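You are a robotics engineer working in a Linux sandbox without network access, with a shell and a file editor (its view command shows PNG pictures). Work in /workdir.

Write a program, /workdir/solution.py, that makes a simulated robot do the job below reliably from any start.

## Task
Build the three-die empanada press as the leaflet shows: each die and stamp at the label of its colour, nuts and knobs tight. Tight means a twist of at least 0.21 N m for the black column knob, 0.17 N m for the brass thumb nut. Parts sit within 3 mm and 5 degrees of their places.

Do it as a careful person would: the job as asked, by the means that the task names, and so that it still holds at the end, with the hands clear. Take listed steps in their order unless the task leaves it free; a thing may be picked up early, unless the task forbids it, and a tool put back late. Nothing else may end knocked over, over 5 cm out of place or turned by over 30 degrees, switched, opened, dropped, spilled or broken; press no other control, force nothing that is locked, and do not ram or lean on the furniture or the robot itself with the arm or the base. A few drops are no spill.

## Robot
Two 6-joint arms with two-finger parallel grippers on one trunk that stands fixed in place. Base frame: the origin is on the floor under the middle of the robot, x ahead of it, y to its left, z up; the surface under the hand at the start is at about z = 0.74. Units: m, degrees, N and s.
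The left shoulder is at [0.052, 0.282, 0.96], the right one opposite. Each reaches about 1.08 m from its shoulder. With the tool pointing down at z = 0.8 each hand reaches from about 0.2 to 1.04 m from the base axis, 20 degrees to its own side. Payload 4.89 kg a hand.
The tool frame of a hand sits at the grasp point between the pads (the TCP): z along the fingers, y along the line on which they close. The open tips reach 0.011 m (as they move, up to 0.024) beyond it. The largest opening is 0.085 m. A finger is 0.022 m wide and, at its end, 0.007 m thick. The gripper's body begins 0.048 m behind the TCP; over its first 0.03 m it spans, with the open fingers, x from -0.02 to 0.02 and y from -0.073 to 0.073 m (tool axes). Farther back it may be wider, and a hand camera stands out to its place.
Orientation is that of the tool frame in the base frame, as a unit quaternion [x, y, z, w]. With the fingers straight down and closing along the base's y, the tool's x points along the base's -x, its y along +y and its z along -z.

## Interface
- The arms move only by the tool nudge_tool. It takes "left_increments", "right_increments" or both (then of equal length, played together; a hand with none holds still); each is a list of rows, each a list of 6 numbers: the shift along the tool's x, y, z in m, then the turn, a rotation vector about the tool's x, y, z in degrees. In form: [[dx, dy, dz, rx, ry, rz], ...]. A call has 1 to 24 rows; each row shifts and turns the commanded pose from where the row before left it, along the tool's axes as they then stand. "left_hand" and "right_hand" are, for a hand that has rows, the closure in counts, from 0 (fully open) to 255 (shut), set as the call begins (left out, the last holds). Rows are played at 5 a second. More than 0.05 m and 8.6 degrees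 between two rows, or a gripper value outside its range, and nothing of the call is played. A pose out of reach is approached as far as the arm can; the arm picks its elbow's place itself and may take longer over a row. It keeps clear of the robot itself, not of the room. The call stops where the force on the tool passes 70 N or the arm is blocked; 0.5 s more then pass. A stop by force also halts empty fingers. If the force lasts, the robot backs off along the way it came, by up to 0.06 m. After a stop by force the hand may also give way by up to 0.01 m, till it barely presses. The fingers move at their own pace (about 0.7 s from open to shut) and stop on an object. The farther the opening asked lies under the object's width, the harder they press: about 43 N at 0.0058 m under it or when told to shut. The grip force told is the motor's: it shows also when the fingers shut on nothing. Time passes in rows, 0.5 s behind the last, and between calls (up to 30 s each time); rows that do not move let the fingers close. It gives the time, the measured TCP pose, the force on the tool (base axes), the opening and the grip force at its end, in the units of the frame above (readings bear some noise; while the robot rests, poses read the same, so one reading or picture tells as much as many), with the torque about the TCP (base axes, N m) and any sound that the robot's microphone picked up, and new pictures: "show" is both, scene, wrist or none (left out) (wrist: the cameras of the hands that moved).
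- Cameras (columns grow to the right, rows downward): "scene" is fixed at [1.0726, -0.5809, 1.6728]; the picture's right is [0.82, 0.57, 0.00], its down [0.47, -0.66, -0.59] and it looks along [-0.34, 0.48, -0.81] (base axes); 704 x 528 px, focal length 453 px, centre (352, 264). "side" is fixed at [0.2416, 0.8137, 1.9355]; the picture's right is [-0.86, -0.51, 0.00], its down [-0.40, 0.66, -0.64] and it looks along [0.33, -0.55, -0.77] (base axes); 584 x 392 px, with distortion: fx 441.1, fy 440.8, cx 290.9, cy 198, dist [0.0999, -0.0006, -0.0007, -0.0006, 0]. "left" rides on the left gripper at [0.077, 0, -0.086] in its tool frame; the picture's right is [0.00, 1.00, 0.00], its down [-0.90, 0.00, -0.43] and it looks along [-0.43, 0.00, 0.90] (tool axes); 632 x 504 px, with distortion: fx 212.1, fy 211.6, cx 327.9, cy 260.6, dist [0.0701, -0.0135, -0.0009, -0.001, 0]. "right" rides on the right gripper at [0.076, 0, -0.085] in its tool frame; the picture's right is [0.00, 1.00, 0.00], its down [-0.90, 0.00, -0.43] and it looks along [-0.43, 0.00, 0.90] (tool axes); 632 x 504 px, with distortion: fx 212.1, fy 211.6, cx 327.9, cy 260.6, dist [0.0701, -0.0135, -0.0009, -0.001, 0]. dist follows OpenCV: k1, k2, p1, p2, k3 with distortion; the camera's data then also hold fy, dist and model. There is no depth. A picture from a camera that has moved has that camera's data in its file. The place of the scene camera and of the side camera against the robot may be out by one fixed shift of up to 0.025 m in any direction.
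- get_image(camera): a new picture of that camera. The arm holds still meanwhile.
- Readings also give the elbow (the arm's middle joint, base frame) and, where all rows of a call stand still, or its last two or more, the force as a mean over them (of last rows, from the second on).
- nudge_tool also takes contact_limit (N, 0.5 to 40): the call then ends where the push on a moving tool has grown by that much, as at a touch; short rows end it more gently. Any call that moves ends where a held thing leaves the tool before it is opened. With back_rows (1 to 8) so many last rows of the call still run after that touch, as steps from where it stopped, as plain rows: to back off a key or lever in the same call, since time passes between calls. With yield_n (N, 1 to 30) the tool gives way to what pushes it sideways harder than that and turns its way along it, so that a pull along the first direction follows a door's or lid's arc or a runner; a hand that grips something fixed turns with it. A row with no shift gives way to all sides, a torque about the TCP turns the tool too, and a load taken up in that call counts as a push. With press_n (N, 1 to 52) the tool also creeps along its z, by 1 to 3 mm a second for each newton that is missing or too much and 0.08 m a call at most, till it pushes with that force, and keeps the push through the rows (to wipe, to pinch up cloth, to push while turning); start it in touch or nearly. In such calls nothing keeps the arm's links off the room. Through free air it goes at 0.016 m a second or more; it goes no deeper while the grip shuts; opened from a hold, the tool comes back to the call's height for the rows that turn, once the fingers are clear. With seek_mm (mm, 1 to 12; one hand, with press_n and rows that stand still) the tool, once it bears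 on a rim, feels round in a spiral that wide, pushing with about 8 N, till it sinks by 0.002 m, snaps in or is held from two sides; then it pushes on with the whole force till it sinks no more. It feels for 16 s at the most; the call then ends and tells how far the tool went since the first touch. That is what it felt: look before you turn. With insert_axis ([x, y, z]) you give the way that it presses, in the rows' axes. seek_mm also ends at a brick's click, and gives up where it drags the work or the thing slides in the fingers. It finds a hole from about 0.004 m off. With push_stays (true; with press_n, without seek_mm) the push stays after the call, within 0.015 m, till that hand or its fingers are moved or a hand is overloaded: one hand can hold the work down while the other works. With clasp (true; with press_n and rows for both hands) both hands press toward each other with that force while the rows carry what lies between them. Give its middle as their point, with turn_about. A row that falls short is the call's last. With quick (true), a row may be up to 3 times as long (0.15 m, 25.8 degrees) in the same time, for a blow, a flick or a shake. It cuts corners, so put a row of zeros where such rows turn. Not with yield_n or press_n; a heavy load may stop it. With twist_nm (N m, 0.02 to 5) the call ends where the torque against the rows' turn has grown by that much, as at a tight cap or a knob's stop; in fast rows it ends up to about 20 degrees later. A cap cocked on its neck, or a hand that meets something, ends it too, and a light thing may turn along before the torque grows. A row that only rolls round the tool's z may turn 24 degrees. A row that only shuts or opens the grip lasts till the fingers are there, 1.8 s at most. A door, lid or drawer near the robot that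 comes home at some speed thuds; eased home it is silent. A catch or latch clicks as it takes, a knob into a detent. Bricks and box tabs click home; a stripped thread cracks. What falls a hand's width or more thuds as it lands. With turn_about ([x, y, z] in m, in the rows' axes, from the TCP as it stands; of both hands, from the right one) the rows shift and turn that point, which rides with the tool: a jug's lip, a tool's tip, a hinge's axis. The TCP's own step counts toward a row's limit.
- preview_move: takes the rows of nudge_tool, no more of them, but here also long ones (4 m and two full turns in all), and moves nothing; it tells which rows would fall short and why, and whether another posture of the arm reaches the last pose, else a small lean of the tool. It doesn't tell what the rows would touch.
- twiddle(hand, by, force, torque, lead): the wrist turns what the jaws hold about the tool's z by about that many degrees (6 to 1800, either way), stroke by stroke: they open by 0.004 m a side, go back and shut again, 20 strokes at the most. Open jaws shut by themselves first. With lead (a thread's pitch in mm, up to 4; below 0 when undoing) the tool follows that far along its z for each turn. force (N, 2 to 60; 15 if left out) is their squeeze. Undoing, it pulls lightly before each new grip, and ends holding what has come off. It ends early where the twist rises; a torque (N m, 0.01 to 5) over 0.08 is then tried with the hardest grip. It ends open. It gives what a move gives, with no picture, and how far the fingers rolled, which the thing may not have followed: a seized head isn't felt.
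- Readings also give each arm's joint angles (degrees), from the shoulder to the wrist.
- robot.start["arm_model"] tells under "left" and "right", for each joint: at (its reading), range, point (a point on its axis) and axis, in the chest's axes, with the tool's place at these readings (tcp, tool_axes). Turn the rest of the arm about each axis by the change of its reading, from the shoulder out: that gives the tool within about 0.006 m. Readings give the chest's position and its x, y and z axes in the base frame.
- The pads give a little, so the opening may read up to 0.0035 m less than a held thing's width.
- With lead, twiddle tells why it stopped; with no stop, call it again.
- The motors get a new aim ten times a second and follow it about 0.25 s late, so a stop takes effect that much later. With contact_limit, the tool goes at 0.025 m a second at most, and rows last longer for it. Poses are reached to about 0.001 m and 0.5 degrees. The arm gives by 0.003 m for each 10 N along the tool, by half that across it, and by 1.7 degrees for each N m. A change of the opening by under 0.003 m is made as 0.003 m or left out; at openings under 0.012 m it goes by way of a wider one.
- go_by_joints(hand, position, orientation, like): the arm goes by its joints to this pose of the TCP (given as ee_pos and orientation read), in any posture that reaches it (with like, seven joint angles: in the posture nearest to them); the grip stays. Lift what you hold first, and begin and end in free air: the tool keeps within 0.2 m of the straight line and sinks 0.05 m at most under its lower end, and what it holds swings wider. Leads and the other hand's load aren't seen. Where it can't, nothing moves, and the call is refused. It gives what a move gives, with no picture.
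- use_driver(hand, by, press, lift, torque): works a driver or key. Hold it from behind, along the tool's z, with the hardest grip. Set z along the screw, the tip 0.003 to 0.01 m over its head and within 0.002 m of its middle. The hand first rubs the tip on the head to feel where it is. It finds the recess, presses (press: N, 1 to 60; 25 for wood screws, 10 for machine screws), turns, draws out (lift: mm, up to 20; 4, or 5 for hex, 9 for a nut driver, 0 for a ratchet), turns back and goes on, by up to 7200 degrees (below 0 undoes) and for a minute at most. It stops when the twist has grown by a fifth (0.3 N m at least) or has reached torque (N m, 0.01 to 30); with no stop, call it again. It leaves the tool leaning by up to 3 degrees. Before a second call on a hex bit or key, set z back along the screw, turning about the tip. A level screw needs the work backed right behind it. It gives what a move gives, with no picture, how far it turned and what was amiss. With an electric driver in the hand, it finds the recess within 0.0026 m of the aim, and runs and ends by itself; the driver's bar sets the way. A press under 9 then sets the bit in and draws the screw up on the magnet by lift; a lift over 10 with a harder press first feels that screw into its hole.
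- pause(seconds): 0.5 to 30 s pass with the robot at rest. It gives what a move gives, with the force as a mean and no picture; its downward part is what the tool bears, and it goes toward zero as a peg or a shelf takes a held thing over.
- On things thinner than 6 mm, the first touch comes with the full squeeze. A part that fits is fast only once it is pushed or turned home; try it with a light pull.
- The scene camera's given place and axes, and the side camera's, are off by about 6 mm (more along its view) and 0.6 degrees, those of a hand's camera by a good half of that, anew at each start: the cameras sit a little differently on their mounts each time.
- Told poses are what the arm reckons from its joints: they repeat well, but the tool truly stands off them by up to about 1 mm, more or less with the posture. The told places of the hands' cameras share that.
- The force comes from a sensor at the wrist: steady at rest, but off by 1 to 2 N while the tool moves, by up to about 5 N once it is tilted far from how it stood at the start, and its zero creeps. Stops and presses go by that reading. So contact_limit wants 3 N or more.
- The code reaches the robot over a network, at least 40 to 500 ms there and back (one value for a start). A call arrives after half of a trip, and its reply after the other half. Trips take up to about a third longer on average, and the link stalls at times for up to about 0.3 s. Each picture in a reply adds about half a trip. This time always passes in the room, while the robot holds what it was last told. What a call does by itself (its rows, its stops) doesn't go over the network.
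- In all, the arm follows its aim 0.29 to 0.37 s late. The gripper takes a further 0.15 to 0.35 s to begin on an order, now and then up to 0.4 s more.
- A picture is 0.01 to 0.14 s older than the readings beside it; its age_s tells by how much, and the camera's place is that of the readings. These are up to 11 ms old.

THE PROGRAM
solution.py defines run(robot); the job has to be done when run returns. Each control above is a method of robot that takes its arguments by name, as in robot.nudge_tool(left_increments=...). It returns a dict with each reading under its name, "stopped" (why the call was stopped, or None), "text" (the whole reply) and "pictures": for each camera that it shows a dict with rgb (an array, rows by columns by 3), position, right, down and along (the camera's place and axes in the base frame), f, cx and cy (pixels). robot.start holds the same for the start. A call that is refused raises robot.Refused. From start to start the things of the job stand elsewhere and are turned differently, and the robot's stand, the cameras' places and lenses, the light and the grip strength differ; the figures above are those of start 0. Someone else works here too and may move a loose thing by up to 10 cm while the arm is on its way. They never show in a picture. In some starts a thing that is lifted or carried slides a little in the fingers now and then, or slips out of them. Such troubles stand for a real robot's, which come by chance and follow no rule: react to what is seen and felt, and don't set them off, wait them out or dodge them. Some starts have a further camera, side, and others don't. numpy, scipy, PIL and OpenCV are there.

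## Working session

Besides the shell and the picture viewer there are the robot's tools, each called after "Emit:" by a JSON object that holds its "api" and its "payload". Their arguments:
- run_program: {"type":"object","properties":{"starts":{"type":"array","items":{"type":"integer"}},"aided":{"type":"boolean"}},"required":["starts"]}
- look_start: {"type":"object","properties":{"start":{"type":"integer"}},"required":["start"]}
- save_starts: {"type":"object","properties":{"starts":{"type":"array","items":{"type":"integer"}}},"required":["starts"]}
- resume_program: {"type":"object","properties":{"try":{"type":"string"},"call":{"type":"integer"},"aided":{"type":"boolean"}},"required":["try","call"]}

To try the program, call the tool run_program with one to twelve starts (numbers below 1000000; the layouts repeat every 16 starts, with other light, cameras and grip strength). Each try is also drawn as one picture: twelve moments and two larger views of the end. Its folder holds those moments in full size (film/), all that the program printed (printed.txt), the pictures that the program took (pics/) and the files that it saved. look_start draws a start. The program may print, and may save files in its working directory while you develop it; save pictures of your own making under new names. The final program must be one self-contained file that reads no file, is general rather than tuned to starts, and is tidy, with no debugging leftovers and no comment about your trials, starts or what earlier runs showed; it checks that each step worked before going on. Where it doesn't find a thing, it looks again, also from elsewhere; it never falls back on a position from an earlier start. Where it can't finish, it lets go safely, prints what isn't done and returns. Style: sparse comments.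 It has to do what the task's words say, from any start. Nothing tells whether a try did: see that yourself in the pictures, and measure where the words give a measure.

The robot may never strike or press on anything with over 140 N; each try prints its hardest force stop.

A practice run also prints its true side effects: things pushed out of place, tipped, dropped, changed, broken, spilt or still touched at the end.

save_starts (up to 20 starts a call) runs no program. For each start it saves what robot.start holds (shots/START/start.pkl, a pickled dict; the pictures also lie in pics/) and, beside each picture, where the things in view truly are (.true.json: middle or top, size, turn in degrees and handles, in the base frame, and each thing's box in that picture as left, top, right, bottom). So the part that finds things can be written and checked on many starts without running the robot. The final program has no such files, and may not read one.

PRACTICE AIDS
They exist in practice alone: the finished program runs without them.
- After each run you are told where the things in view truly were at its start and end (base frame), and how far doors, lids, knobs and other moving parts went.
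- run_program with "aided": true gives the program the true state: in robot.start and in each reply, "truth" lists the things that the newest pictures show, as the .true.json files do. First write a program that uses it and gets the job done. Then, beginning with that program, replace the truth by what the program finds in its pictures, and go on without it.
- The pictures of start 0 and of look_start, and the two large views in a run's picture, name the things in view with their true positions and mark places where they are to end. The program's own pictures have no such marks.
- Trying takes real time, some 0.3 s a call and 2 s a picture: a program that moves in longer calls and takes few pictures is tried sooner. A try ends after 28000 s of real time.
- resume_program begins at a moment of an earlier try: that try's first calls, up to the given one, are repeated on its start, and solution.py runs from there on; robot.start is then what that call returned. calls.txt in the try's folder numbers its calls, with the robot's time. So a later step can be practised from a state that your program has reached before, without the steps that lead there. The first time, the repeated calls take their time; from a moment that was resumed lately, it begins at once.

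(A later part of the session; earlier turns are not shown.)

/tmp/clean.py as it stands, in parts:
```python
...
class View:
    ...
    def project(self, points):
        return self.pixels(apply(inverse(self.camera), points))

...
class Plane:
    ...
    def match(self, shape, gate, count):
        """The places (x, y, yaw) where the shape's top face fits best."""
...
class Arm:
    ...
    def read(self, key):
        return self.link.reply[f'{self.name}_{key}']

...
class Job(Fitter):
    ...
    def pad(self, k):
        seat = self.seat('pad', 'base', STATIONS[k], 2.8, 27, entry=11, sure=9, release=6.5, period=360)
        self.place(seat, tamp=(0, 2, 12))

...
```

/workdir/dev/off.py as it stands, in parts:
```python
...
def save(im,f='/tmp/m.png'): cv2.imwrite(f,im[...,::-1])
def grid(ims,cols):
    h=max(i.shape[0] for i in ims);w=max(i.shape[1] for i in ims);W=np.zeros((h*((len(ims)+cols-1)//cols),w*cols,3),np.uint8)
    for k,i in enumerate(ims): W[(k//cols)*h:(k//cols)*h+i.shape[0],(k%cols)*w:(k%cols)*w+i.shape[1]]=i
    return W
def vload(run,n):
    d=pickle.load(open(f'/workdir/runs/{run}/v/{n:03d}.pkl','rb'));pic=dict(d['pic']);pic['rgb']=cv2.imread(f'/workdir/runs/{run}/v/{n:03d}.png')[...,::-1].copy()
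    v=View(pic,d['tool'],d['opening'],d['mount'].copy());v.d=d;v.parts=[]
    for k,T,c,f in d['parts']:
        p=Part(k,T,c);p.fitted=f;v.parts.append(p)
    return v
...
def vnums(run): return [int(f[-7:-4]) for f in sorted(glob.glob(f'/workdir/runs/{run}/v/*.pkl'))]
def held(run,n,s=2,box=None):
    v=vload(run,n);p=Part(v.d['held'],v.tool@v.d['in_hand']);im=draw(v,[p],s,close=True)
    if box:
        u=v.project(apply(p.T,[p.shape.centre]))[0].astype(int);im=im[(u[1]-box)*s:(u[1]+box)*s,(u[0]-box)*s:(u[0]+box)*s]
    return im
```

View /workdir/runs/027_start52/film.png

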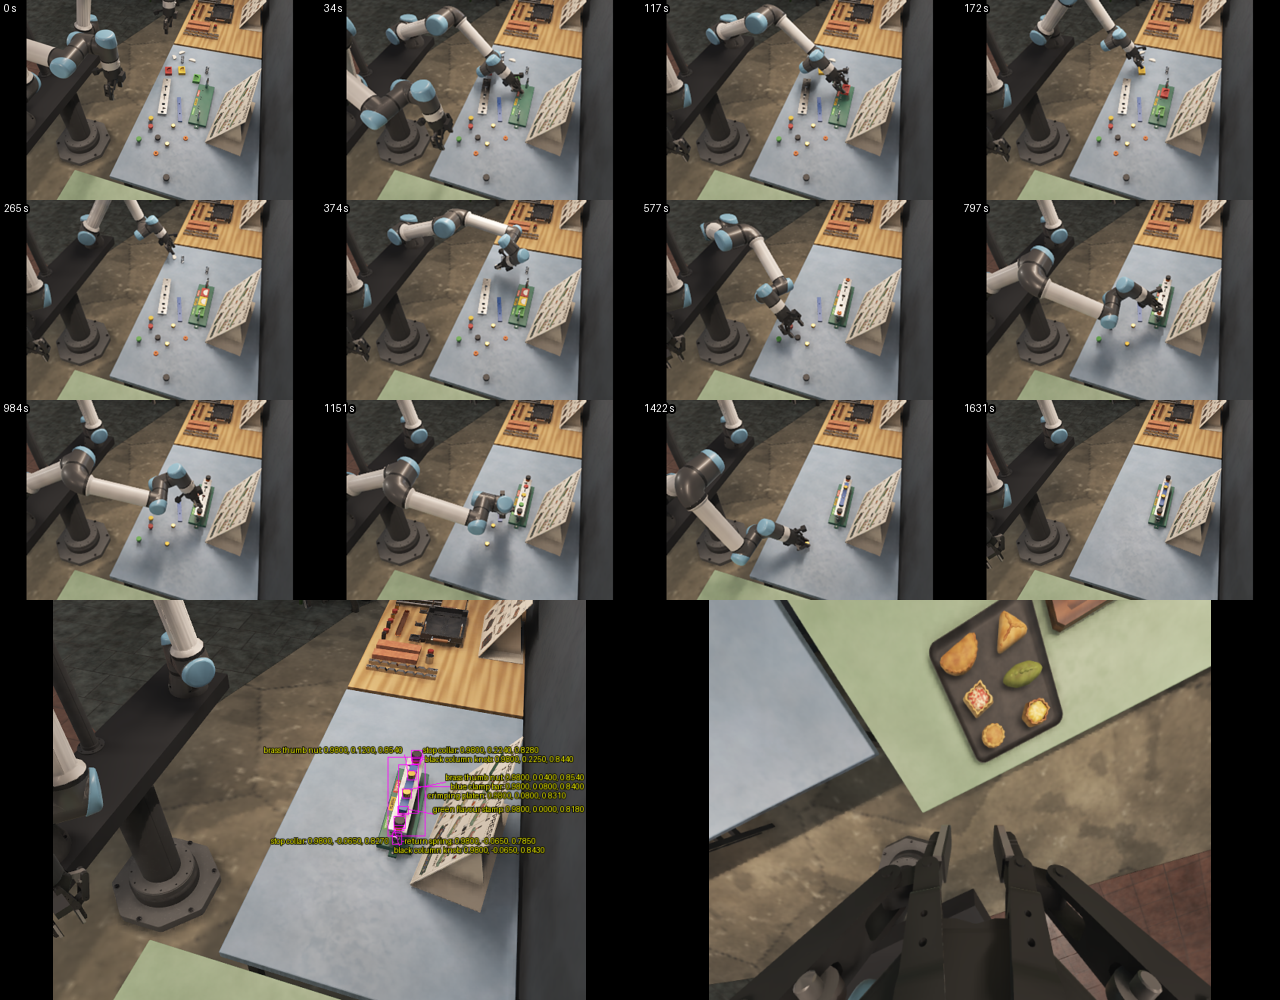

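```bash
cd /workdir/dev; cat > /tmp/p.py <<'EOF'
exec(open('/workdir/dev/off.py').read())
run='027_start52';ims=[]
ns=[n for n in vnums(run) if 95<=n<=142];print(ns)
for n in ns:
    v=vload(run,n)
    c=np.array([0.689,0.502,0.746]) if n<100 else np.array([0.6764,0.5093,0.746]) if n<112 else np.array([0.7033,0.4939,0.746]) if n<125 else np.array([0.79,0.25,0.746]) if n<133 else np.array([0.983,0,0.775])
    u=v.project(c[None])[0].astype(int);b=55
    im=np.pad(v.rgb,((b,b),(b,b),(0,0)))[u[1]:u[1]+2*b,u[0]:u[0]+2*b]
    if im.shape[:2]!=(2*b,2*b): continue
    im=cv2.resize(im,None,fx=2.2,fy=2.2,interpolation=cv2.INTER_CUBIC);cv2.putText(im,str(n),(2,14),0,0.5,(255,0,0));ims.append(im)
save(grid(ims,6))
EOF
python3 /tmp/p.py; sed -n '/^109 /,/^113 /p' ../runs/027_start52/log.txt; sed -n '97,114p' ../runs/027_start52/calls.txt | cut -c1-260
```

```text
[96, 101, 102, 103, 104, 105, 106, 107, 108, 109, 113, 114, 115, 116, 117, 118, 119, 120, 121, 131, 135, 139]
109 316 refit pad [-0.587 -0.27] 0.47 0.97 36
112    ! stopped in row 1 (left hand): the held thing left the tool; the commanded pose is now the measured one
112 321 TROUBLE pad 3 the left arm was stopped: stopped in row 1 (left hand): the held thing left the tool; the commanded pose is now the measured one
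120 355 identify pad [703.1 493.7 746] 5 1.66 [703.3 493.9 739.6] 0.37
120 355 plan pad (left,(0.00,0.00),2.50,45,180) 180 [0.79 0.25]
121 363 refit pad [-0.226 0.229] 0.49 0.95 36
124 368 grasp pad [-0.52 0.7 -0.48] 27.20 41.80
128 381 plan pad (right,(5.00,2.00),6,45,180) 77 direct
131 391 refit pad [0.178 1.089] 0.16 0.97 36
134 397 grasp pad [0.51 -0.21 0.04] 52.40 42.00
135 400 hold pad [-0.65 -0.34 0.24] [0.02 -0.01 0.5] 0.95 0.95 30
138 404 down 6.79 [0.461 0.032] [-1.4 0.1 1.8]
141 411 touch 0.00 [-1 0.3 2]
142 412 inspect pad [-0.07 -0.49 0.44] 0.11 -0.60 0.99 36
142 412 DONE pad 3 cpu 64
142 412 plan spring (left,(0.00,0.00),33,45,180) 30 direct
144 422 refit spring [0.618 0.235] 0.00 0.71 47
147 428 grasp spring [-0.43 -0.04 0.32] 22.80 41.70
148 432 hold spring [0.37 -0.34 0.64] [0.04 0.76 -0] 0.83 0.83 43
150 439 down 0.94 [0.48 0.144] [-0.4 1.6 2.9]
151 441 inspect spring [2.1 0.2 -1.3] 1.37 -0.00 0.82 47
151 441 DONE spring 1 cpu 65
151 441 plan spring (left,(0.00,0.00),33,45,180) -15 direct
153 450 refit spring [-0.681 0.281] 0.00 0.81 47
156 455 grasp spring [-0.3 0.55 -0.28] 22.00 42.10
157 460 hold spring [-0.66 -0.1 -0.11] [0.2 1 -0] 0.82 0.82 39
159 466 down 0.00 [0.333 0.175] [-0.8 0.3 0.7]
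160 469 inspect spring [-0.53 -0.68 0.81] 1.35 0.01 0.87 47
160 469 DONE spring 2 cpu 67
160 469 plan platen (left,(2.00,-40.00),22,30,0) 87 direct
162 480 refit platen [-0.435 -0.536] -0.03 0.68 304
165 486 grasp platen [-0.91 0.15 0.8] 5.60 40.90
167 495 hold platen [-7.9 -0.8 1.1] [-0.1 1.6 10.8] 0.23 0.72 242
168 501 hold platen [-0.58 0.49 -0.04] [0.1 1.4 0.1] 0.77 0.77 217
170 505 down 1.76 [0.11 -0.027] [2.6 2.5 -4]
171 507 inspect platen [-0.2 0 1.2] 0.25 -0.02 0.72 260
171 507 DONE platen cpu 75
171 507 plan collar (left,(0.00,0.00),1.50,52,180) -45 direct
172 515 refit collar [-0.421 0.685] 0.00 0.91 49
175 519 grasp collar [-0.2 0 -0.01] 26.00 42.10
176 525 hold collar [0.03 -0.3 0.16] [0.02 0.37 -0] 0.88 0.88 39
179 530 down 0.48 [0.049 -0.181] [-3.3 0.3 4.6]
180 533 inspect collar [0.02 0.06 0.66] 0.72 0.00 0.91 46
180 533 DONE collar 1 cpu 77
180 533 plan collar (right,(0.00,0.00),1.50,45,180) 15 direct
183 546 refit collar [0.586 -0.061] 0.00 0.97 46
186 551 grasp collar [0.08 -0.63 -0.12] 25.60 41.70
187 555 hold collar [1.2 0.3 -0.3] [0 0.3 0] 0.89 0.89 38
190 560 down -0.44 [0.131 -0.217] [-0.8 1 1.9]
191 563 inspect collar [0.3 0 -1.3] 0.63 -0.00 0.92 44
191 563 DONE collar 2 cpu 79
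191 563 plan knob (left,(0.00,0.00),7,45,180) -15 direct
194 577 refit knob [-0.482 0.169] 0.00 0.85 24
197 582 grasp knob [0.24 0.13 -0.59] 31.20 41.70
198 588 hold knob [-0.32 0.01 0.81] [0.03 0.28 0] 0.83 0.83 31
200 591 down 2.10 [-0.015 -0.687] [0.6 1.1 0.5]
201 592 down 2.07 [-0.082 -0.753] [0.2 1.1 1]
202    ! the left tool went since the first touch: [-0.0002, 0.0003, -0.0001] | stopped in row 2 (left hand): it sank and bears again, or is held from two sides; the commanded pose is now the measured one
202 597 seek 1.98 [-0.38 -0.801] [1.6 1.2 7.3]
203    ! the left tool went since the first touch: [-0.0003, 0.0, -0.0001] | stopped in row 2 (left hand): it sank and bears again, or is held from two sides; the commanded pose is now the measured one
203 601 seek 2.18 [-0.473 -0.326] [-2.8 1.8 7.3]
204 603 inspect knob [-0.9 0.2 2.4] 0.75 -0.00 0.87 37
214 622 stroke left 128.00 -0.87 [-0.05 -0.04 -0.07 -0.12 -0.05 -0.01 0 0.15]
215 626 turn 0.00 127.99 -0.06 29.60 False
217 634 turn 127.99 128.22 -0.10 29.60 False
219 643 turn 256.21 127.58 -0.12 29.60 False
221 651 turn 383.78 128.20 -0.07 29.60 False
223 658 turn 511.98 127.91 -0.08 30.80 False
225 667 turn 639.89 128.10 -0.01 31.60 False
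227 675 turn 767.99 128.23 -0.08 32.00 False
229 683 turn 896.22 128.15 -0.06 31.60 False
231 691 turn 1024.38 128.08 -0.13 30.80 False
233 699 turn 1152.46 128.05 -0.12 29.60 False
235 707 turn 1280.50 127.92 -0.07 29.60 False
237 716 turn 1408.43 128.10 -0.13 29.60 False
239 724 turn 1536.52 128.19 -0.13 29.60 False
241 732 turn 1664.71 127.84 -0.17 29.60 False
243 739 turn 1792.56 128.41 -0.08 29.60 False
245 747 turn 1920.96 128.15 -0.10 29.60 False
247    ! stopped in row 11 (left hand): the torque grew by the amount asked; the commanded pose is now the measured one
247 754 turn 2049.12 67.45 -0.54 29.60 True
257 767 creep 2116.56 [0 0.38 0.26 0.19 0.05 -0.02 -0.12 0.08 0.56 0.49] 29.60
260 776 touch 0.30 [-0.9 0 0.3]
261 777 DONE knob 1 cpu 82
261 777 plan knob (right,(0.00,0.00),7,45,180) 15 direct
263 786 refit knob [0.912 -0.264] 0.00 0.92 36
266 792 grasp knob [-0.61 -0.49 0.81] 30.80 42.00
267 797 hold knob [0.2 0.25 0.7] [-0.05 0.38 0] 0.85 0.85 33
269 800 down 0.34 [-0.057 0.163] [-1.8 0.8 2.2]
270 802 inspect knob [0.16 -0.04 -0.6] 0.59 0.00 0.85 37
279 819 stroke right 104.00 -0.68 [-0.08 -0.17 -0.17 -0.16 -0.03 0.07 0.12]
280 823 turn 0.00 104.03 0.07 30.00 False
282 830 turn 104.03 104.07 0.07 31.20 False
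284 838 turn 208.09 104.34 0.10 32.00 False
286 845 turn 312.43 103.76 0.15 30.00 False
288 852 turn 416.20 103.98 0.03 31.20 False
290 858 turn 520.18 103.92 0.09 31.60 False
292 866 turn 624.10 104.42 0.06 30.00 False
294 873 turn 728.52 103.98 0.04 31.20 False
296 879 turn 832.51 103.81 0.04 31.60 False
298 886 turn 936.32 104.13 0.06 30.00 False
300 893 turn 1040.45 103.76 0.06 31.20 False
302 901 turn 1144.21 103.88 0.02 32.00 False
304 907 turn 1248.09 104.26 -0.04 29.60 False
306 914 turn 1352.35 104.24 -0.03 31.60 False
308 921 turn 1456.59 104.08 0.05 31.60 False
310 928 turn 1560.67 104.05 0.05 29.60 False
312 935 turn 1664.72 104.21 -0.01 31.20 False
314 942 turn 1768.93 103.88 0.00 31.60 False
316 949 turn 1872.81 103.82 0.01 29.60 False
318 956 turn 1976.63 104.20 0.06 31.60 False
320    ! stopped in row 14 (right hand): the torque grew by the amount asked; the commanded pose is now the measured one
320 963 turn 2080.83 103.83 0.10 31.60 True
334 980 creep 2184.66 [0 0.22 0.2 0.22 0.27 0.26 0.23 0.25 0.31 0.3 0.4 0.32 0.41 0.41] 29.60
337 987 touch -1.07 [-0.5 0.3 0.9]
338 988 DONE knob 2 cpu 85
340 996 platen right [-0.19 -0.28 0.2] -0.16 0.78 400
344 1011 platen left [-0.59 -0.24 0.45] -0.13 0.75 410
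344 1011 DONE look at the platen cpu 85
348 1024 refit red stamp [0.457 -0.274] 0.00 0.71 124
348 1024 shank red stamp 21.87 0.80 45
348 1024 plan red stamp (left,(0.00,0.00),23.50,45,180) -75 direct
351 1038 refit red stamp [-0.909 0.776] 0.00 0.98 35
354 1043 grasp red stamp [0.08 -0.49 -0.22] 27.60 41.50
355 1048 hold red stamp [-0.5 0.03 -0.81] [-0.01 0.43 -0] 0.78 0.78 27
355 1048 platen left [0.19 0.14 -0.05] 0.07 0.76 171
357 1052 down 0.05 [-0.087 -0.425] [-2.3 -1.3 2.4]
358 1054 inspect red stamp [0.7 -0.2 -2.6] 0.11 0.00 0.87 35
358 1054 DONE stamp 1 cpu 89
362 1067 refit yellow stamp [0.826 -0.709] 0.00 0.78 124
362 1067 shank yellow stamp -17.70 0.68 42
362 1067 plan yellow stamp (left,(0.00,0.00),23.50,35,180) -90 direct
365 1084 refit yellow stamp [-1.3 0.5] 0.00 0.86 24
368 1089 grasp yellow stamp [-0.4 0.27 0.87] 28.00 41.40
369 1093 hold yellow stamp [-0.46 -0.13 -0.39] [0.07 -0 0] 0.88 0.88 16
369 1093 platen left [0.25 -0.4 0.03] -0.01 0.71 100
371 1096 down 0.38 [0.059 0.111] [0.7 0.9 2.6]
372 1099 inspect yellow stamp [-0.06 0.34 0.01] 0.20 -0.00 0.97 24
372 1099 DONE stamp 2 cpu 91
376 1112 refit green stamp [0.537 -0.429] 0.00 0.74 124
376 1112 shank green stamp 1.20 0.76 44
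376 1112 plan green stamp (left,(0.00,0.00),23.50,45,180) 0 direct
379 1124 refit green stamp [-0.766 0.692] 0.00 0.96 34
382 1129 grasp green stamp [0.27 -0.2 -0.12] 28.00 42.00
383 1134 hold green stamp [-0.3 -0.08 -0.72] [0.02 0.57 -0] 0.96 0.96 27
383 1134 platen left [-0.09 0.36 0.01] 0.01 0.58 100
386 1139 down -0.13 [-0.263 -0.401] [0 1.5 1.1]
387 1141 inspect green stamp [-0.11 0.08 -0.28] 0.40 -0.00 0.98 35
387 1141 DONE stamp 3 cpu 94
387 1141 plan bar (right,(-60.00,0.00),1.50,35,180) 0 direct
389 1151 refit bar [0.087 -0.085] -0.01 0.86 90
392 1156 grasp bar [-0.34 -0.21 -0.44] 24.00 41.70
393 1159 hold bar [0.09 0.25 0.79] [-0.05 -0.23 -0.11] 0.88 0.88 73
394 1161 hold bar [0.55 -0.21 0.04] [-0.02 -0.68 0.06] 0.86 0.86 73
399 1176 taken 10.00 [-1.9 1.6 0.7] [-0.1 1.6 -3.5]
400 1178 passed [0.92 -0.04 -0.13] -0.11 0.79 90
405 1188 down 14.15 [-0.596 -0.091] [-2.5 1.1 2.4]
410 1205 touch 0.26 [0.9 1.2 1.8]
412 1210 inspect bar [-0.42 -0.33 0.3] 0.42 0.06 0.95 58
412 1210 DONE bar cpu 96
412 1210 plan nut (left,(0.00,0.00),5,45,180) -45 direct
414 1218 refit nut [0.543 0.888] 0.00 0.89 37
417 1223 grasp nut [-0.42 0.11 -0.51] 24.80 41.60
418 1228 hold nut [-0.71 -0.45 -0.1] [0 1 0] 0.83 0.83 33
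418 1228 platen left [-0.01 0.12 -0.01] 0.03 0.79 58
421 1231 down -0.71 [0.128 -0.391] [-1.3 0.7 -0.4]
422 1233 inspect nut [0.53 0.1 -0.51] 0.83 0.00 0.90 37
431 1252 stroke left 120.00 -0.68 [-0.1 -0.21 -0.19 -0.04 0 0.11 0.17]
432 1256 turn 0.00 119.89 0.06 23.20 False
434 1265 turn 119.89 120.26 0.08 24.40 False
436 1272 turn 240.14 119.78 0.09 24.80 False
438 1280 turn 359.92 120.28 0.11 23.20 False
440 1287 turn 480.21 119.79 0.16 24.40 False
442 1295 turn 600.00 119.61 0.02 24.80 False
444 1302 turn 719.61 119.82 0.04 23.20 False
446 1310 turn 839.43 120.08 0.07 24.80 False
448 1317 turn 959.50 119.74 -0.01 24.40 False
450 1325 turn 1079.24 120.47 0.12 23.20 False
452 1332 turn 1199.71 119.78 0.01 24.80 False
454 1340 turn 1319.49 120.29 0.05 24.40 False
456 1347 turn 1439.79 120.34 0.10 23.20 False
458 1355 turn 1560.13 119.87 0.05 24.80 False
460 1362 turn 1680.00 120.18 0.10 24.40 False
462 1370 turn 1800.18 120.15 0.01 23.20 False
464 1377 turn 1920.32 119.83 0.01 24.80 False
466 1385 turn 2040.15 120.32 -0.08 23.20 False
468    ! stopped in row 14 (left hand): the torque grew by the amount asked; the commanded pose is now the measured one
468 1392 turn 2160.47 88.29 -0.24 23.20 True
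471 1397 creep 2248.76 [0 0.36 0.56] 23.20
474 1406 touch 0.07 [-1.2 -0.7 0.3]
475 1407 DONE nut 1 cpu 99
475 1407 plan nut (right,(0.00,0.00),5,45,180) 30 direct
477 1417 refit nut [0.561 -0.119] 0.00 0.87 37
480 1422 grasp nut [0.28 0.7 -0.61] 24.40 41.40
481 1427 hold nut [0.05 0.4 -0.11] [-0.06 0.44 0] 0.70 0.70 32
481 1427 platen right [0.33 0.15 -0] -0.11 0.67 56
484 1431 down -0.66 [-0.06 0.518] [-0.5 1.8 -0.2]
485 1433 inspect nut [-0.79 0.21 0.4] 0.19 0.00 0.81 37
495 1456 stroke left 104.00 -0.68 [-0.09 -0.2 -0.11 0.04 0.06 0.15 0.19]
496 1460 turn 0.00 103.86 0.07 24.80 False
498 1466 turn 103.86 103.72 -0.03 24.80 False
500 1474 turn 207.57 104.08 0.04 23.20 False
502 1481 turn 311.65 103.93 -0.01 23.20 False
504 1488 turn 415.58 103.90 0.17 24.40 False
506 1495 turn 519.48 104.11 0.09 24.80 False
508 1502 turn 623.59 104.19 0.12 23.20 False
510 1509 turn 727.78 103.83 0.12 23.20 False
512 1517 turn 831.61 103.87 0.11 24.80 False
514 1525 turn 935.48 103.81 0.05 24.80 False
516 1532 turn 1039.29 104.08 -0.07 23.20 False
518 1539 turn 1143.37 104.07 -0.02 23.20 False
520 1546 turn 1247.44 104.01 -0.02 24.40 False
522 1553 turn 1351.46 104.12 0.08 24.80 False
524 1560 turn 1455.58 103.79 0.06 23.20 False
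526 1567 turn 1559.37 103.97 -0.02 23.20 False
528 1574 turn 1663.34 104.22 0.03 24.40 False
530 1580 turn 1767.56 104.07 -0.01 24.80 False
532 1587 turn 1871.63 103.88 0.06 23.20 False
534 1594 turn 1975.52 104.11 0.02 23.20 False
536 1601 turn 2079.63 103.93 0.13 24.00 False
538 1608 turn 2183.56 103.71 0.27 23.20 False
545 1619 creep 2287.27 [0 0 -0.07 0.01 0.17 0.35 0.43] 23.20
548 1626 touch -0.00 [0.6 -0.4 0]
549 1627 DONE nut 2 cpu 102
97 267.9 s nudge_tool
98 269.3 s nudge_tool
99 271.3 s nudge_tool
100 273.7 s nudge_tool
101 277.5 s nudge_tool
102 280.1 s nudge_tool
103 285.6 s nudge_tool
104 289.6 s nudge_tool
105 294.2 s nudge_tool
106 298.8 s nudge_tool
107 303.7 s nudge_tool
108 308.1 s nudge_tool
109 315.8 s nudge_tool
110 317.7 s nudge_tool
111 319.1 s nudge_tool
112 321.0 s nudge_tool
113 325.0 s nudge_tool
114 327.6 s nudge_tool
```

View /tmp/m.png

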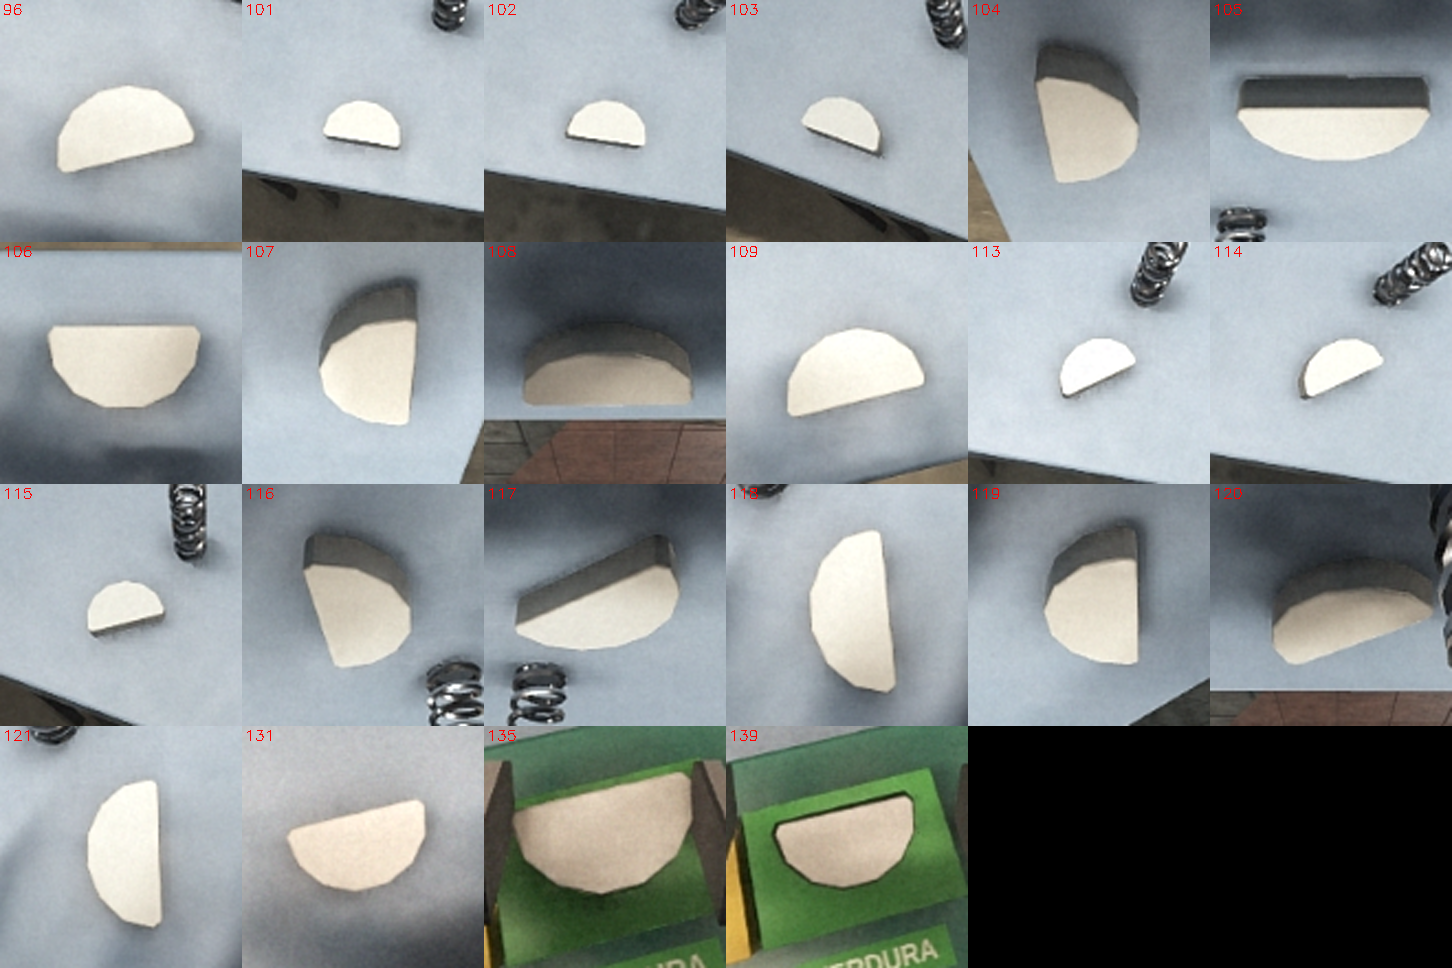

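```bash
cd /workdir; cat > /tmp/st.py <<'EOF'
import glob,re,collections
G=collections.Counter();T=collections.defaultdict(list)
for f in sorted(glob.glob('/workdir/runs/02[0-467]_*/log.txt')):
    last=None
    for l in open(f):
        m=re.match(r'(\d+) (\d+) grasp (?:\w+ )?(\w+) \[.*\] ([\d.]+) ([\d.]+)',l)
        if m:
            last=m[3]+('W' if m[3]=='pad' and float(m[4])>35 else '');G[last]+=1;n=int(m[1]);ff=m[5]
        if 'TROUBLE' in l and last: T[last].append((f.split('/')[-2],n,ff,l.strip()[:90]))
for k in G:
    print(k,G[k],len(T[k]))
    for t in T[k][:9]: print('    ',*t)
EOF
python3 /tmp/st.py; grep -h "hold pad" runs/02[67]*/log.txt | awk '{print $5,$6,$7,$8,$9,$10,$11,$12}' | tr -d '[]' | awk '{if ($1>1.5||$1<-1.5||$6>2||$6<-2||$5>2||$5<-2) print}'; grep -h "hold pad" runs/02[67]*/log.txt | wc -l; grep -B4 -A3 "TROUBLE pad" runs/027_start5[679]/log.txt | cut -d/ -f3- | cut -c9-170
```

```text
knob 77 23
     023_start17 206 32.80 207 703 TROUBLE knob 2 the knob has slid too far in the fingers
     023_start17 215 32.80 216 733 TROUBLE knob 2 the knob has slid too far in the fingers
     023_start17 224 32.70 225 763 TROUBLE knob 2 the knob has slid too far in the fingers
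     023_start17 232 32.80 233 790 TROUBLE knob 2 the knob has slid too far in the fingers
     023_start17 241 32.80 242 818 TROUBLE knob 2 the knob slipped out of the right hand
     023_start19 170 27.20 178 592 TROUBLE knob 1 the knob is not in its place
     023_start19 170 27.20 192 653 TROUBLE knob 1 the knob is not in sight
     023_start19 170 27.20 207 719 TROUBLE knob 1 the knob is not in sight
     023_start19 170 27.20 222 785 TROUBLE knob 1 the knob is not in sight
stamp 87 18
     026_start34 463 26.60 464 1602 TROUBLE stamp 1 the red stamp slipped out of the left hand
     026_start34 463 26.60 492 1725 TROUBLE stamp 1 no hand gets at the red stamp as it lies
     026_start34 463 26.60 505 1781 TROUBLE stamp 1 no hand gets at the red stamp as it lies
     026_start34 463 26.60 519 1842 TROUBLE stamp 1 no hand gets at the red stamp as it lies
     026_start34 463 26.60 533 1907 TROUBLE stamp 1 no hand gets at the red stamp as it lies
     026_start34 463 26.60 547 1971 TROUBLE stamp 1 no hand gets at the red stamp as it lies
     026_start34 463 26.60 561 2032 TROUBLE stamp 1 no hand gets at the red stamp as it lies
     026_start34 463 26.60 575 2098 TROUBLE stamp 1 no hand gets at the red stamp as it lies
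     026_start39 445 27.10 568 2159 TROUBLE bar the bar could not be taken
bar 30 2
     026_start44 401 25.80 402 1266 TROUBLE bar the bar slipped out of the right hand
     027_start54 414 26.10 415 1282 TROUBLE bar the bar does not sit in the fingers as it should
nut 55 1
     027_start54 457 25.80 458 1426 TROUBLE nut 1 the nut slipped out of the left hand
die 139 6
     023_start17 38 32.70 39 152 TROUBLE die 3 the green die slipped out of the left hand
     026_start34 42 26.90 43 174 TROUBLE die 3 the green die slipped out of the left hand
     026_start34 85 26.70 87 346 TROUBLE die 3 the green die has slid too far in the fingers
     026_start34 122 26.80 123 465 TROUBLE die 2 the yellow die slipped out of the left hand
     026_start47 58 43.30 59 232 TROUBLE die 3 the green die slipped out of the right hand
     027_start56 57 20.80 58 234 TROUBLE die 3 the green die slipped out of the left hand
padW 128 10
     023_start20 70 32.30 71 214 TROUBLE pad 1 the left arm was stopped: stopped in row 22 (left hand): the held thi
     023_start20 76 32.30 86 279 TROUBLE pad 1 the pad has slid too far in the fingers
     023_start20 102 32.80 118 408 TROUBLE pad 1 the pad did not go in
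     023_start20 125 32.70 139 504 TROUBLE pad 1 the pad did not go in
     023_start20 146 32.80 161 608 TROUBLE pad 1 the pad did not go in
     026_start34 166 26.90 167 606 TROUBLE pad 2 the pad slipped out of the left hand
     027_start52 99 41.80 100 274 TROUBLE pad 3 the pad slipped out of the left hand
     027_start52 99 41.80 112 321 TROUBLE pad 3 the left arm was stopped: stopped in row 1 (left hand): the held thi
     027_start56 167 20.80 168 653 TROUBLE pad 1 the pad slipped out of the left hand
pad 8 1
     027_start59 62 34.00 63 200 TROUBLE pad 1 the fingers missed the pad
spring 71 7
     023_start27 109 29.40 110 321 TROUBLE spring 2 the spring has slid too far in the fingers
     023_start28 129 24.50 130 403 TROUBLE spring 2 the spring slipped out of the right hand
     023_start28 129 24.50 145 480 TROUBLE spring 2 no way to take the spring
     023_start28 129 24.50 145 480 TROUBLE spring 2 no way to take the spring
     023_start28 129 24.50 145 480 TROUBLE spring 2 no way to take the spring
     023_start28 129 24.50 145 480 TROUBLE spring 2 no way to take the spring
     026_start36 128 41.80 129 394 TROUBLE spring 2 the spring slipped out of the left hand
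platen 57 25
     023_start19 130 26.00 131 438 TROUBLE platen the platen does not sit in the fingers as it should
     023_start23 125 19.60 126 361 TROUBLE platen the platen does not sit in the fingers as it should
     023_start23 140 20.30 141 426 TROUBLE platen the platen does not sit in the fingers as it should
     023_start23 154 19.50 155 486 TROUBLE platen the platen does not sit in the fingers as it should
     023_start23 166 20.00 167 534 TROUBLE platen the platen does not sit in the fingers as it should
     023_start23 178 20.00 179 582 TROUBLE platen the platen does not sit in the fingers as it should
     026_start32 142 23.10 148 450 TROUBLE collar 1 no free way for the left arm
     026_start32 142 23.10 148 450 TROUBLE collar 1 the collar is not in sight
     026_start32 142 23.10 148 450 TROUBLE collar 1 the collar is not in sight
collar 65 2
     023_start17 175 32.70 176 592 TROUBLE collar 2 the collar slipped out of the right hand
     023_start26 158 32.70 159 524 TROUBLE collar 2 the collar slipped out of the right hand
0.8 -0 -1.2 -0 3 1.3 0.89 0.89
2.9 -0 -1.7 -0.06 0.22 0.33 0.81 0.81
1.6 0 -0.4 -0.01 -0.31 0.15 0.73 0.73
1.9 0 -1.4 -0.1 1.5 0.5 0.85 0.85
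2.4 0.1 -1.1 -0.09 0.58 0.28 0.82 0.82
2.1 0.2 -0.4 0 0.4 1.3 0.63 0.63
4.3 0.2 -0.9 0 0.4 1.8 0.82 0.82
3.5 -0.1 -1.7 -0.05 0.27 -0.05 0.84 0.84
2.4 0.1 -0.6 -0.1 -0.2 1.8 0.84 0.84
2.4 0 -1 -0.01 0.34 0.04 0.72 0.72
1.5 0.4 -0 -0 0.3 4.6 0.94 0.94
3.2 -0.1 -0.8 0.2 -2.2 -1 0.77 0.77
2.5 -0.2 -0.8 -0.1 -0 -1.4 0.77 0.77
0.92 0.01 -0.14 -0.1 -0.9 2.1 0.75 0.75
5 0.1 -1.1 -0.09 0.99 0.49 0.84 0.84
2.3 -0.2 -1.3 -0.1 -0.06 -0.73 0.81 0.81
2 -0.3 -1.3 -0 1.1 -0.7 0.77 0.77
2.1 0.1 -0.6 -0.01 0.19 0.52 0.80 0.80
1.7 0 -0.6 0 -0.3 1.3 0.76 0.76
2.5 0 -0.7 0 0.78 -0.12 0.78 0.78
-1.7 -0.2 0.5 0 0.2 -2.4 0.84 0.84
2.6 0 -1.3 -0.09 0.65 0.64 0.82 0.82
3.3 -1 0.4 0.2 -5.4 -4.5 0.29 0.91
3.4 0.1 -1.2 -0.1 0 1.6 0.86 0.86
1.9 0.1 -0.8 0.2 3.1 -5.6 0.48 0.94
2.7 1.3 0.4 -0 -5 7.6 0.36 0.88
1.6 -0.1 -1.2 -0.1 1 0.4 0.83 0.83
77
162 634 plan pad (left,(5.00,-2.00),6,22,180) 103 direct
164 643 refit pad [0.137 -0.259] 0.05 0.95 55
167 650 grasp pad [0.07 -0.02 -0.49] 52.30 20.80
168    ! heard: thud | stopped in row 10 (left hand): the held thing left the tool; the commanded pose is now the measured one
168 653 TROUBLE pad 1 the pad slipped out of the left hand
177 693 identify pad [722.1 522.7 745.8] 5 1.52 [722.5 522.6 739.4] 0.22
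177 693 plan pad (left,(5.00,-2.00),6,35,180) 103 direct
178 702 refit pad [-0.087 0.198] -0.27 0.97 55

123 424 plan pad (left,(5.00,2.00),6,35,180) 77 direct
125 436 refit pad [-0.126 0.309] 0.98 0.98 55
128 442 grasp pad [-0.14 0.02 0.43] 52.50 44.20
130 452 hold pad [2.7 1.3 0.4] [-0 -5 7.6] 0.36 0.88 30
130 452 TROUBLE pad 3 the pad has slid too far in the fingers
142 499 identify pad [819.7 -49.7 745.6] 5 1.70 [819.4 -49.6 739.9] 0.44
142 499 plan pad (right,(5.00,2.00),6,45,180) 77 direct
143 510 refit pad [0.315 -0.352] 0.25 0.98 36

58 186 DONE die 2 cpu 45
58 186 plan pad (left,(5.00,-2.00),6,22,180) 103 direct
59 193 refit pad [-0.246 -0.285] -0.27 0.71 55
62 198 grasp pad [0.95 0.19 0.66] 0.00 34.00
63 200 TROUBLE pad 1 the fingers missed the pad
72 237 identify pad [921.5 449 745.8] 5 1.70 [922.3 448.7 739] 0.58
72 237 plan pad (left,(-5.00,2.00),6,10,180) -77 [0.88 0.31]
73 245 refit pad [0.225 -0.458] -0.50 0.88 60
```

```bash
cd /workdir; cat > /tmp/st.py <<'EOF'
import glob,re,collections,numpy as np
R=collections.defaultdict(list)
for f in sorted(glob.glob('/workdir/runs/02[0-467]_*/log.txt')):
    plan=None
    for l in open(f):
        m=re.match(r'\d+ \d+ plan pad \((\w+),\((.*?),(.*?)\),(.*?),(\d+),(\d+)\) (-?\d+) (.*)',l)
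        if m: plan=(int(m[5]),int(m[6]),int(m[7]));g=None
        m=re.match(r'\d+ \d+ grasp pad \[(.*)\] ([\d.]+) ([\d.]+)',l)
        if m: g=(float(m[2]),float(m[3]))
        m=re.match(r'(\d+) \d+ hold pad \[(.*?)\] \[(.*?)\]',l)
        if m and plan and g:
            R[plan].append((float(m[2].split()[0]),float(m[3].split()[2]),g[0],g[1],f.split('/')[-2][4:]+':'+m[1]));plan=None
for k in sorted(R):
    print(k,len(R[k]),' '.join('%.1f/%.0f(%.1f,%.0f)'%r[:4] for r in sorted(R[k])[::-1][:7]))
    print('      ',[r[4] for r in sorted(R[k])[::-1][:2]])
EOF
python3 /tmp/st.py
```

```text
(15, 0, 77) 2 0.8/1(52.4,24) 0.7/0(52.4,23)
       ['start32:85', 'start48:86']
(22, 180, 103) 8 1.9/-6(52.5,45) 0.9/-0(52.4,42) 0.5/-0(52.3,45) 0.1/0(52.4,43) 0.0/-0(52.3,30) -0.1/-0(52.4,23) -0.2/-0(52.4,24)
       ['start57:95', 'start59:97']
(30, 0, 77) 22 5.0/0(52.5,44) 4.3/2(52.4,41) 3.5/-0(52.4,23) 3.4/2(52.4,36) 2.9/1(52.3,45) 2.9/0(52.4,31) 2.6/1(52.5,33)
       ['start47:132', 'start36:84']
(30, 0, 103) 9 2.5/-0(52.3,40) 2.4/0(52.4,25) 2.3/2(52.5,32) 2.1/1(52.4,41) 2.0/-0(52.5,25) 1.7/-0(52.5,23) 1.5/2(52.4,42)
       ['start53:106', 'start44:75']
(35, 180, 77) 6 2.7/8(52.5,44) 0.7/-0(52.5,24) 0.7/-0(52.3,29) -0.0/0(52.5,42) -0.3/-0(52.4,24) -1.2/-0(52.5,28)
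       ['start57:130', 'start35:96']
(35, 180, 103) 13 3.3/-4(52.4,36) 1.1/0(52.5,26) 1.1/-0(52.4,23) 0.9/1(52.5,29) 0.5/-0(52.3,21) 0.0/-0(52.3,44) -0.2/-0(52.5,21)
       ['start55:66', 'start40:104']
(45, 180, 77) 24 1.5/6(52.5,25) 1.5/5(52.4,26) 0.6/-1(52.3,40) 0.4/-1(52.5,44) 0.3/-1(52.4,26) 0.2/-0(52.5,21) 0.2/0(52.4,32)
       ['start28:107', 'start44:101']
(45, 180, 103) 18 1.0/0(52.4,28) 0.4/0(52.4,44) 0.1/-0(52.5,23) 0.0/-1(52.4,24) 0.0/-1(52.4,25) -0.0/-0(52.4,45) -0.1/0(52.3,27)
       ['start37:83', 'start58:70']
(47, 0, 77) 2 3.2/-1(52.3,36) 2.5/-1(52.3,37)
       ['start46:73', 'start46:86']
```

```bash
cd /workdir; for r in 026_start47:132 026_start36:84 027_start53:106 026_start44:75 026_start46:73 027_start55:66 027_start57:95; do d=${r%:*}; n=${r#*:}; echo == $r; grep -B3 -A7 "^$n [0-9]* hold" runs/$d/log.txt | grep -v '!' | awk '/DONE/{exit} {print}' | cut -c1-110; done; cat > /tmp/p.py <<'EOF'
exec(open('/workdir/dev/off.py').read())
ims=[]
for r,n in (('026_start47',132),('026_start36',84),('027_start53',106),('026_start46',73),('027_start55',66),('027_start57',95),('027_start57',130),('027_start52',135)):
    ims.append(held(r,n,3,62))
save(grid(ims,4))
EOF
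python3 /tmp/p.py
```

```text
== 026_start47:132
126 429 plan pad (right,(5.00,2.00),6,30,0) 77 direct
127 434 refit pad [1.04 0.238] 0.39 0.86 60
130 440 grasp pad [-0.45 0.1 -0.19] 52.50 43.70
132 448 hold pad [5 0.1 -1.1] [-0.09 0.99 0.49] 0.84 0.84 51
133 449 hold pad [0.76 -0.11 -0.08] [-0.14 0.54 -0.58] 0.83 0.83 53
136 453 down 8.60 [0.378 0.418] [-0.5 0 3.4]
137 455 down 7.40 [1.4 0.1] [0.7 -0.5 5.5]
140 464 touch -0.24 [-0.5 0.7 1.6]
141 465 inspect pad [0.08 0.85 0.29] 0.88 -0.15 0.99 36
== 026_start36:84
78 248 plan pad (left,(5.00,2.00),6,30,0) 77 direct
79 254 refit pad [0.071 0.929] -0.51 0.76 60
82 262 grasp pad [0.22 -0.12 0.96] 52.40 41.20
84 269 hold pad [4.3 0.2 -0.9] [0 0.4 1.8] 0.82 0.82 51
85 270 hold pad [0.11 0.02 -0.31] [-0.09 0.6 0.11] 0.79 0.79 54
87 274 down 8.63 [0.435 -0.187] [1.4 -1.9 5.2]
88 275 down 7.53 [1.196 -0.395] [2.3 -2.4 6.3]
91 284 touch 0.13 [-0.3 -1.6 2]
92 285 inspect pad [0.21 -0.51 -0.38] 0.39 -0.32 0.98 36
== 027_start53:106
100 356 plan pad (left,(5.00,-2.00),6,30,0) 103 direct
101 362 refit pad [0.579 0.322] -0.70 0.85 60
104 369 grasp pad [0.41 0.31 -0.39] 52.30 40.50
106 376 hold pad [2.5 0 -0.7] [0 0.78 -0.12] 0.78 0.78 50
108 379 down 7.78 [0.379 0.212] [-0.4 -0.1 1.4]
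111 387 touch 0.03 [-1 -1.1 -0.4]
112 388 inspect pad [-0.49 0.74 -0.94] 0.61 -0.61 0.99 36
== 026_start44:75
68 229 plan pad (left,(5.00,-2.00),6,30,0) 103 direct
70 239 refit pad [-0.525 0.398] -0.67 0.76 60
73 245 grasp pad [-0.32 -0.74 -0.29] 52.40 25.40
75 252 hold pad [2.4 0 -1] [-0.01 0.34 0.04] 0.72 0.72 51
78 256 down 7.94 [0.085 -0.503] [0.3 0.8 2.6]
81 265 touch 0.13 [-1 0.7 1]
82 266 inspect pad [0.2 -0.58 -0.12] 1.55 0.35 0.99 36
== 026_start46:73
68 214 plan pad (left,(5.00,2.00),6,47,0) 77 direct
69 220 refit pad [-0.18 0.061] 0.38 0.82 60
72 227 grasp pad [0.29 0.39 -0.05] 52.30 36.20
73 231 hold pad [3.2 -0.1 -0.8] [0.2 -2.2 -1] 0.77 0.77 51
76 234 down 9.07 [0.327 -0.114] [1.9 0.6 5.4]
77 236 down 7.80 [0.86 -0.042] [4.6 0.1 8]
80 244 touch -0.26 [0.6 1 2.6]
81 245 inspect pad [-0.3 0.13 -0.55] 0.69 0.00 0.98 36
== 027_start55:66
59 185 plan pad (left,(5.00,-2.00),6,35,180) 103 direct
61 194 refit pad [0.144 -0.197] -0.20 0.99 36
64 199 grasp pad [0.24 -0.25 -0.07] 52.40 35.70
66 206 hold pad [3.3 -1 0.4] [0.2 -5.4 -4.5] 0.29 0.91 30
67 210 hold pad [0.14 -0.04 -0.66] [0 -0.12 0.21] 0.97 0.97 31
70 213 down 6.01 [-0.297 -0.557] [3.7 1.3 2]
73 221 touch 0.00 [4.4 1.5 2.5]
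74 222 inspect pad [0.07 0.87 0.37] 0.09 1.03 0.99 36
== 027_start57:95
88 318 plan pad (left,(5.00,-2.00),6,22,180) 103 direct
90 328 refit pad [0.921 0.635] -0.70 0.68 55
93 334 grasp pad [-0.04 0.5 -0.04] 52.50 44.80
95 345 hold pad [1.9 0.1 -0.8] [0.2 3.1 -5.6] 0.48 0.94 47
96 349 hold pad [0.17 -0 -0.3] [-0.01 -0.51 -0.29] 0.84 0.84 50
99 353 down 6.45 [0.269 0.408] [0.3 -0.2 1.5]
102 362 touch -0.30 [2.3 -0.3 1.7]
103 363 inspect pad [0.68 -0.39 -0.08] 0.21 0.06 0.99 36
```

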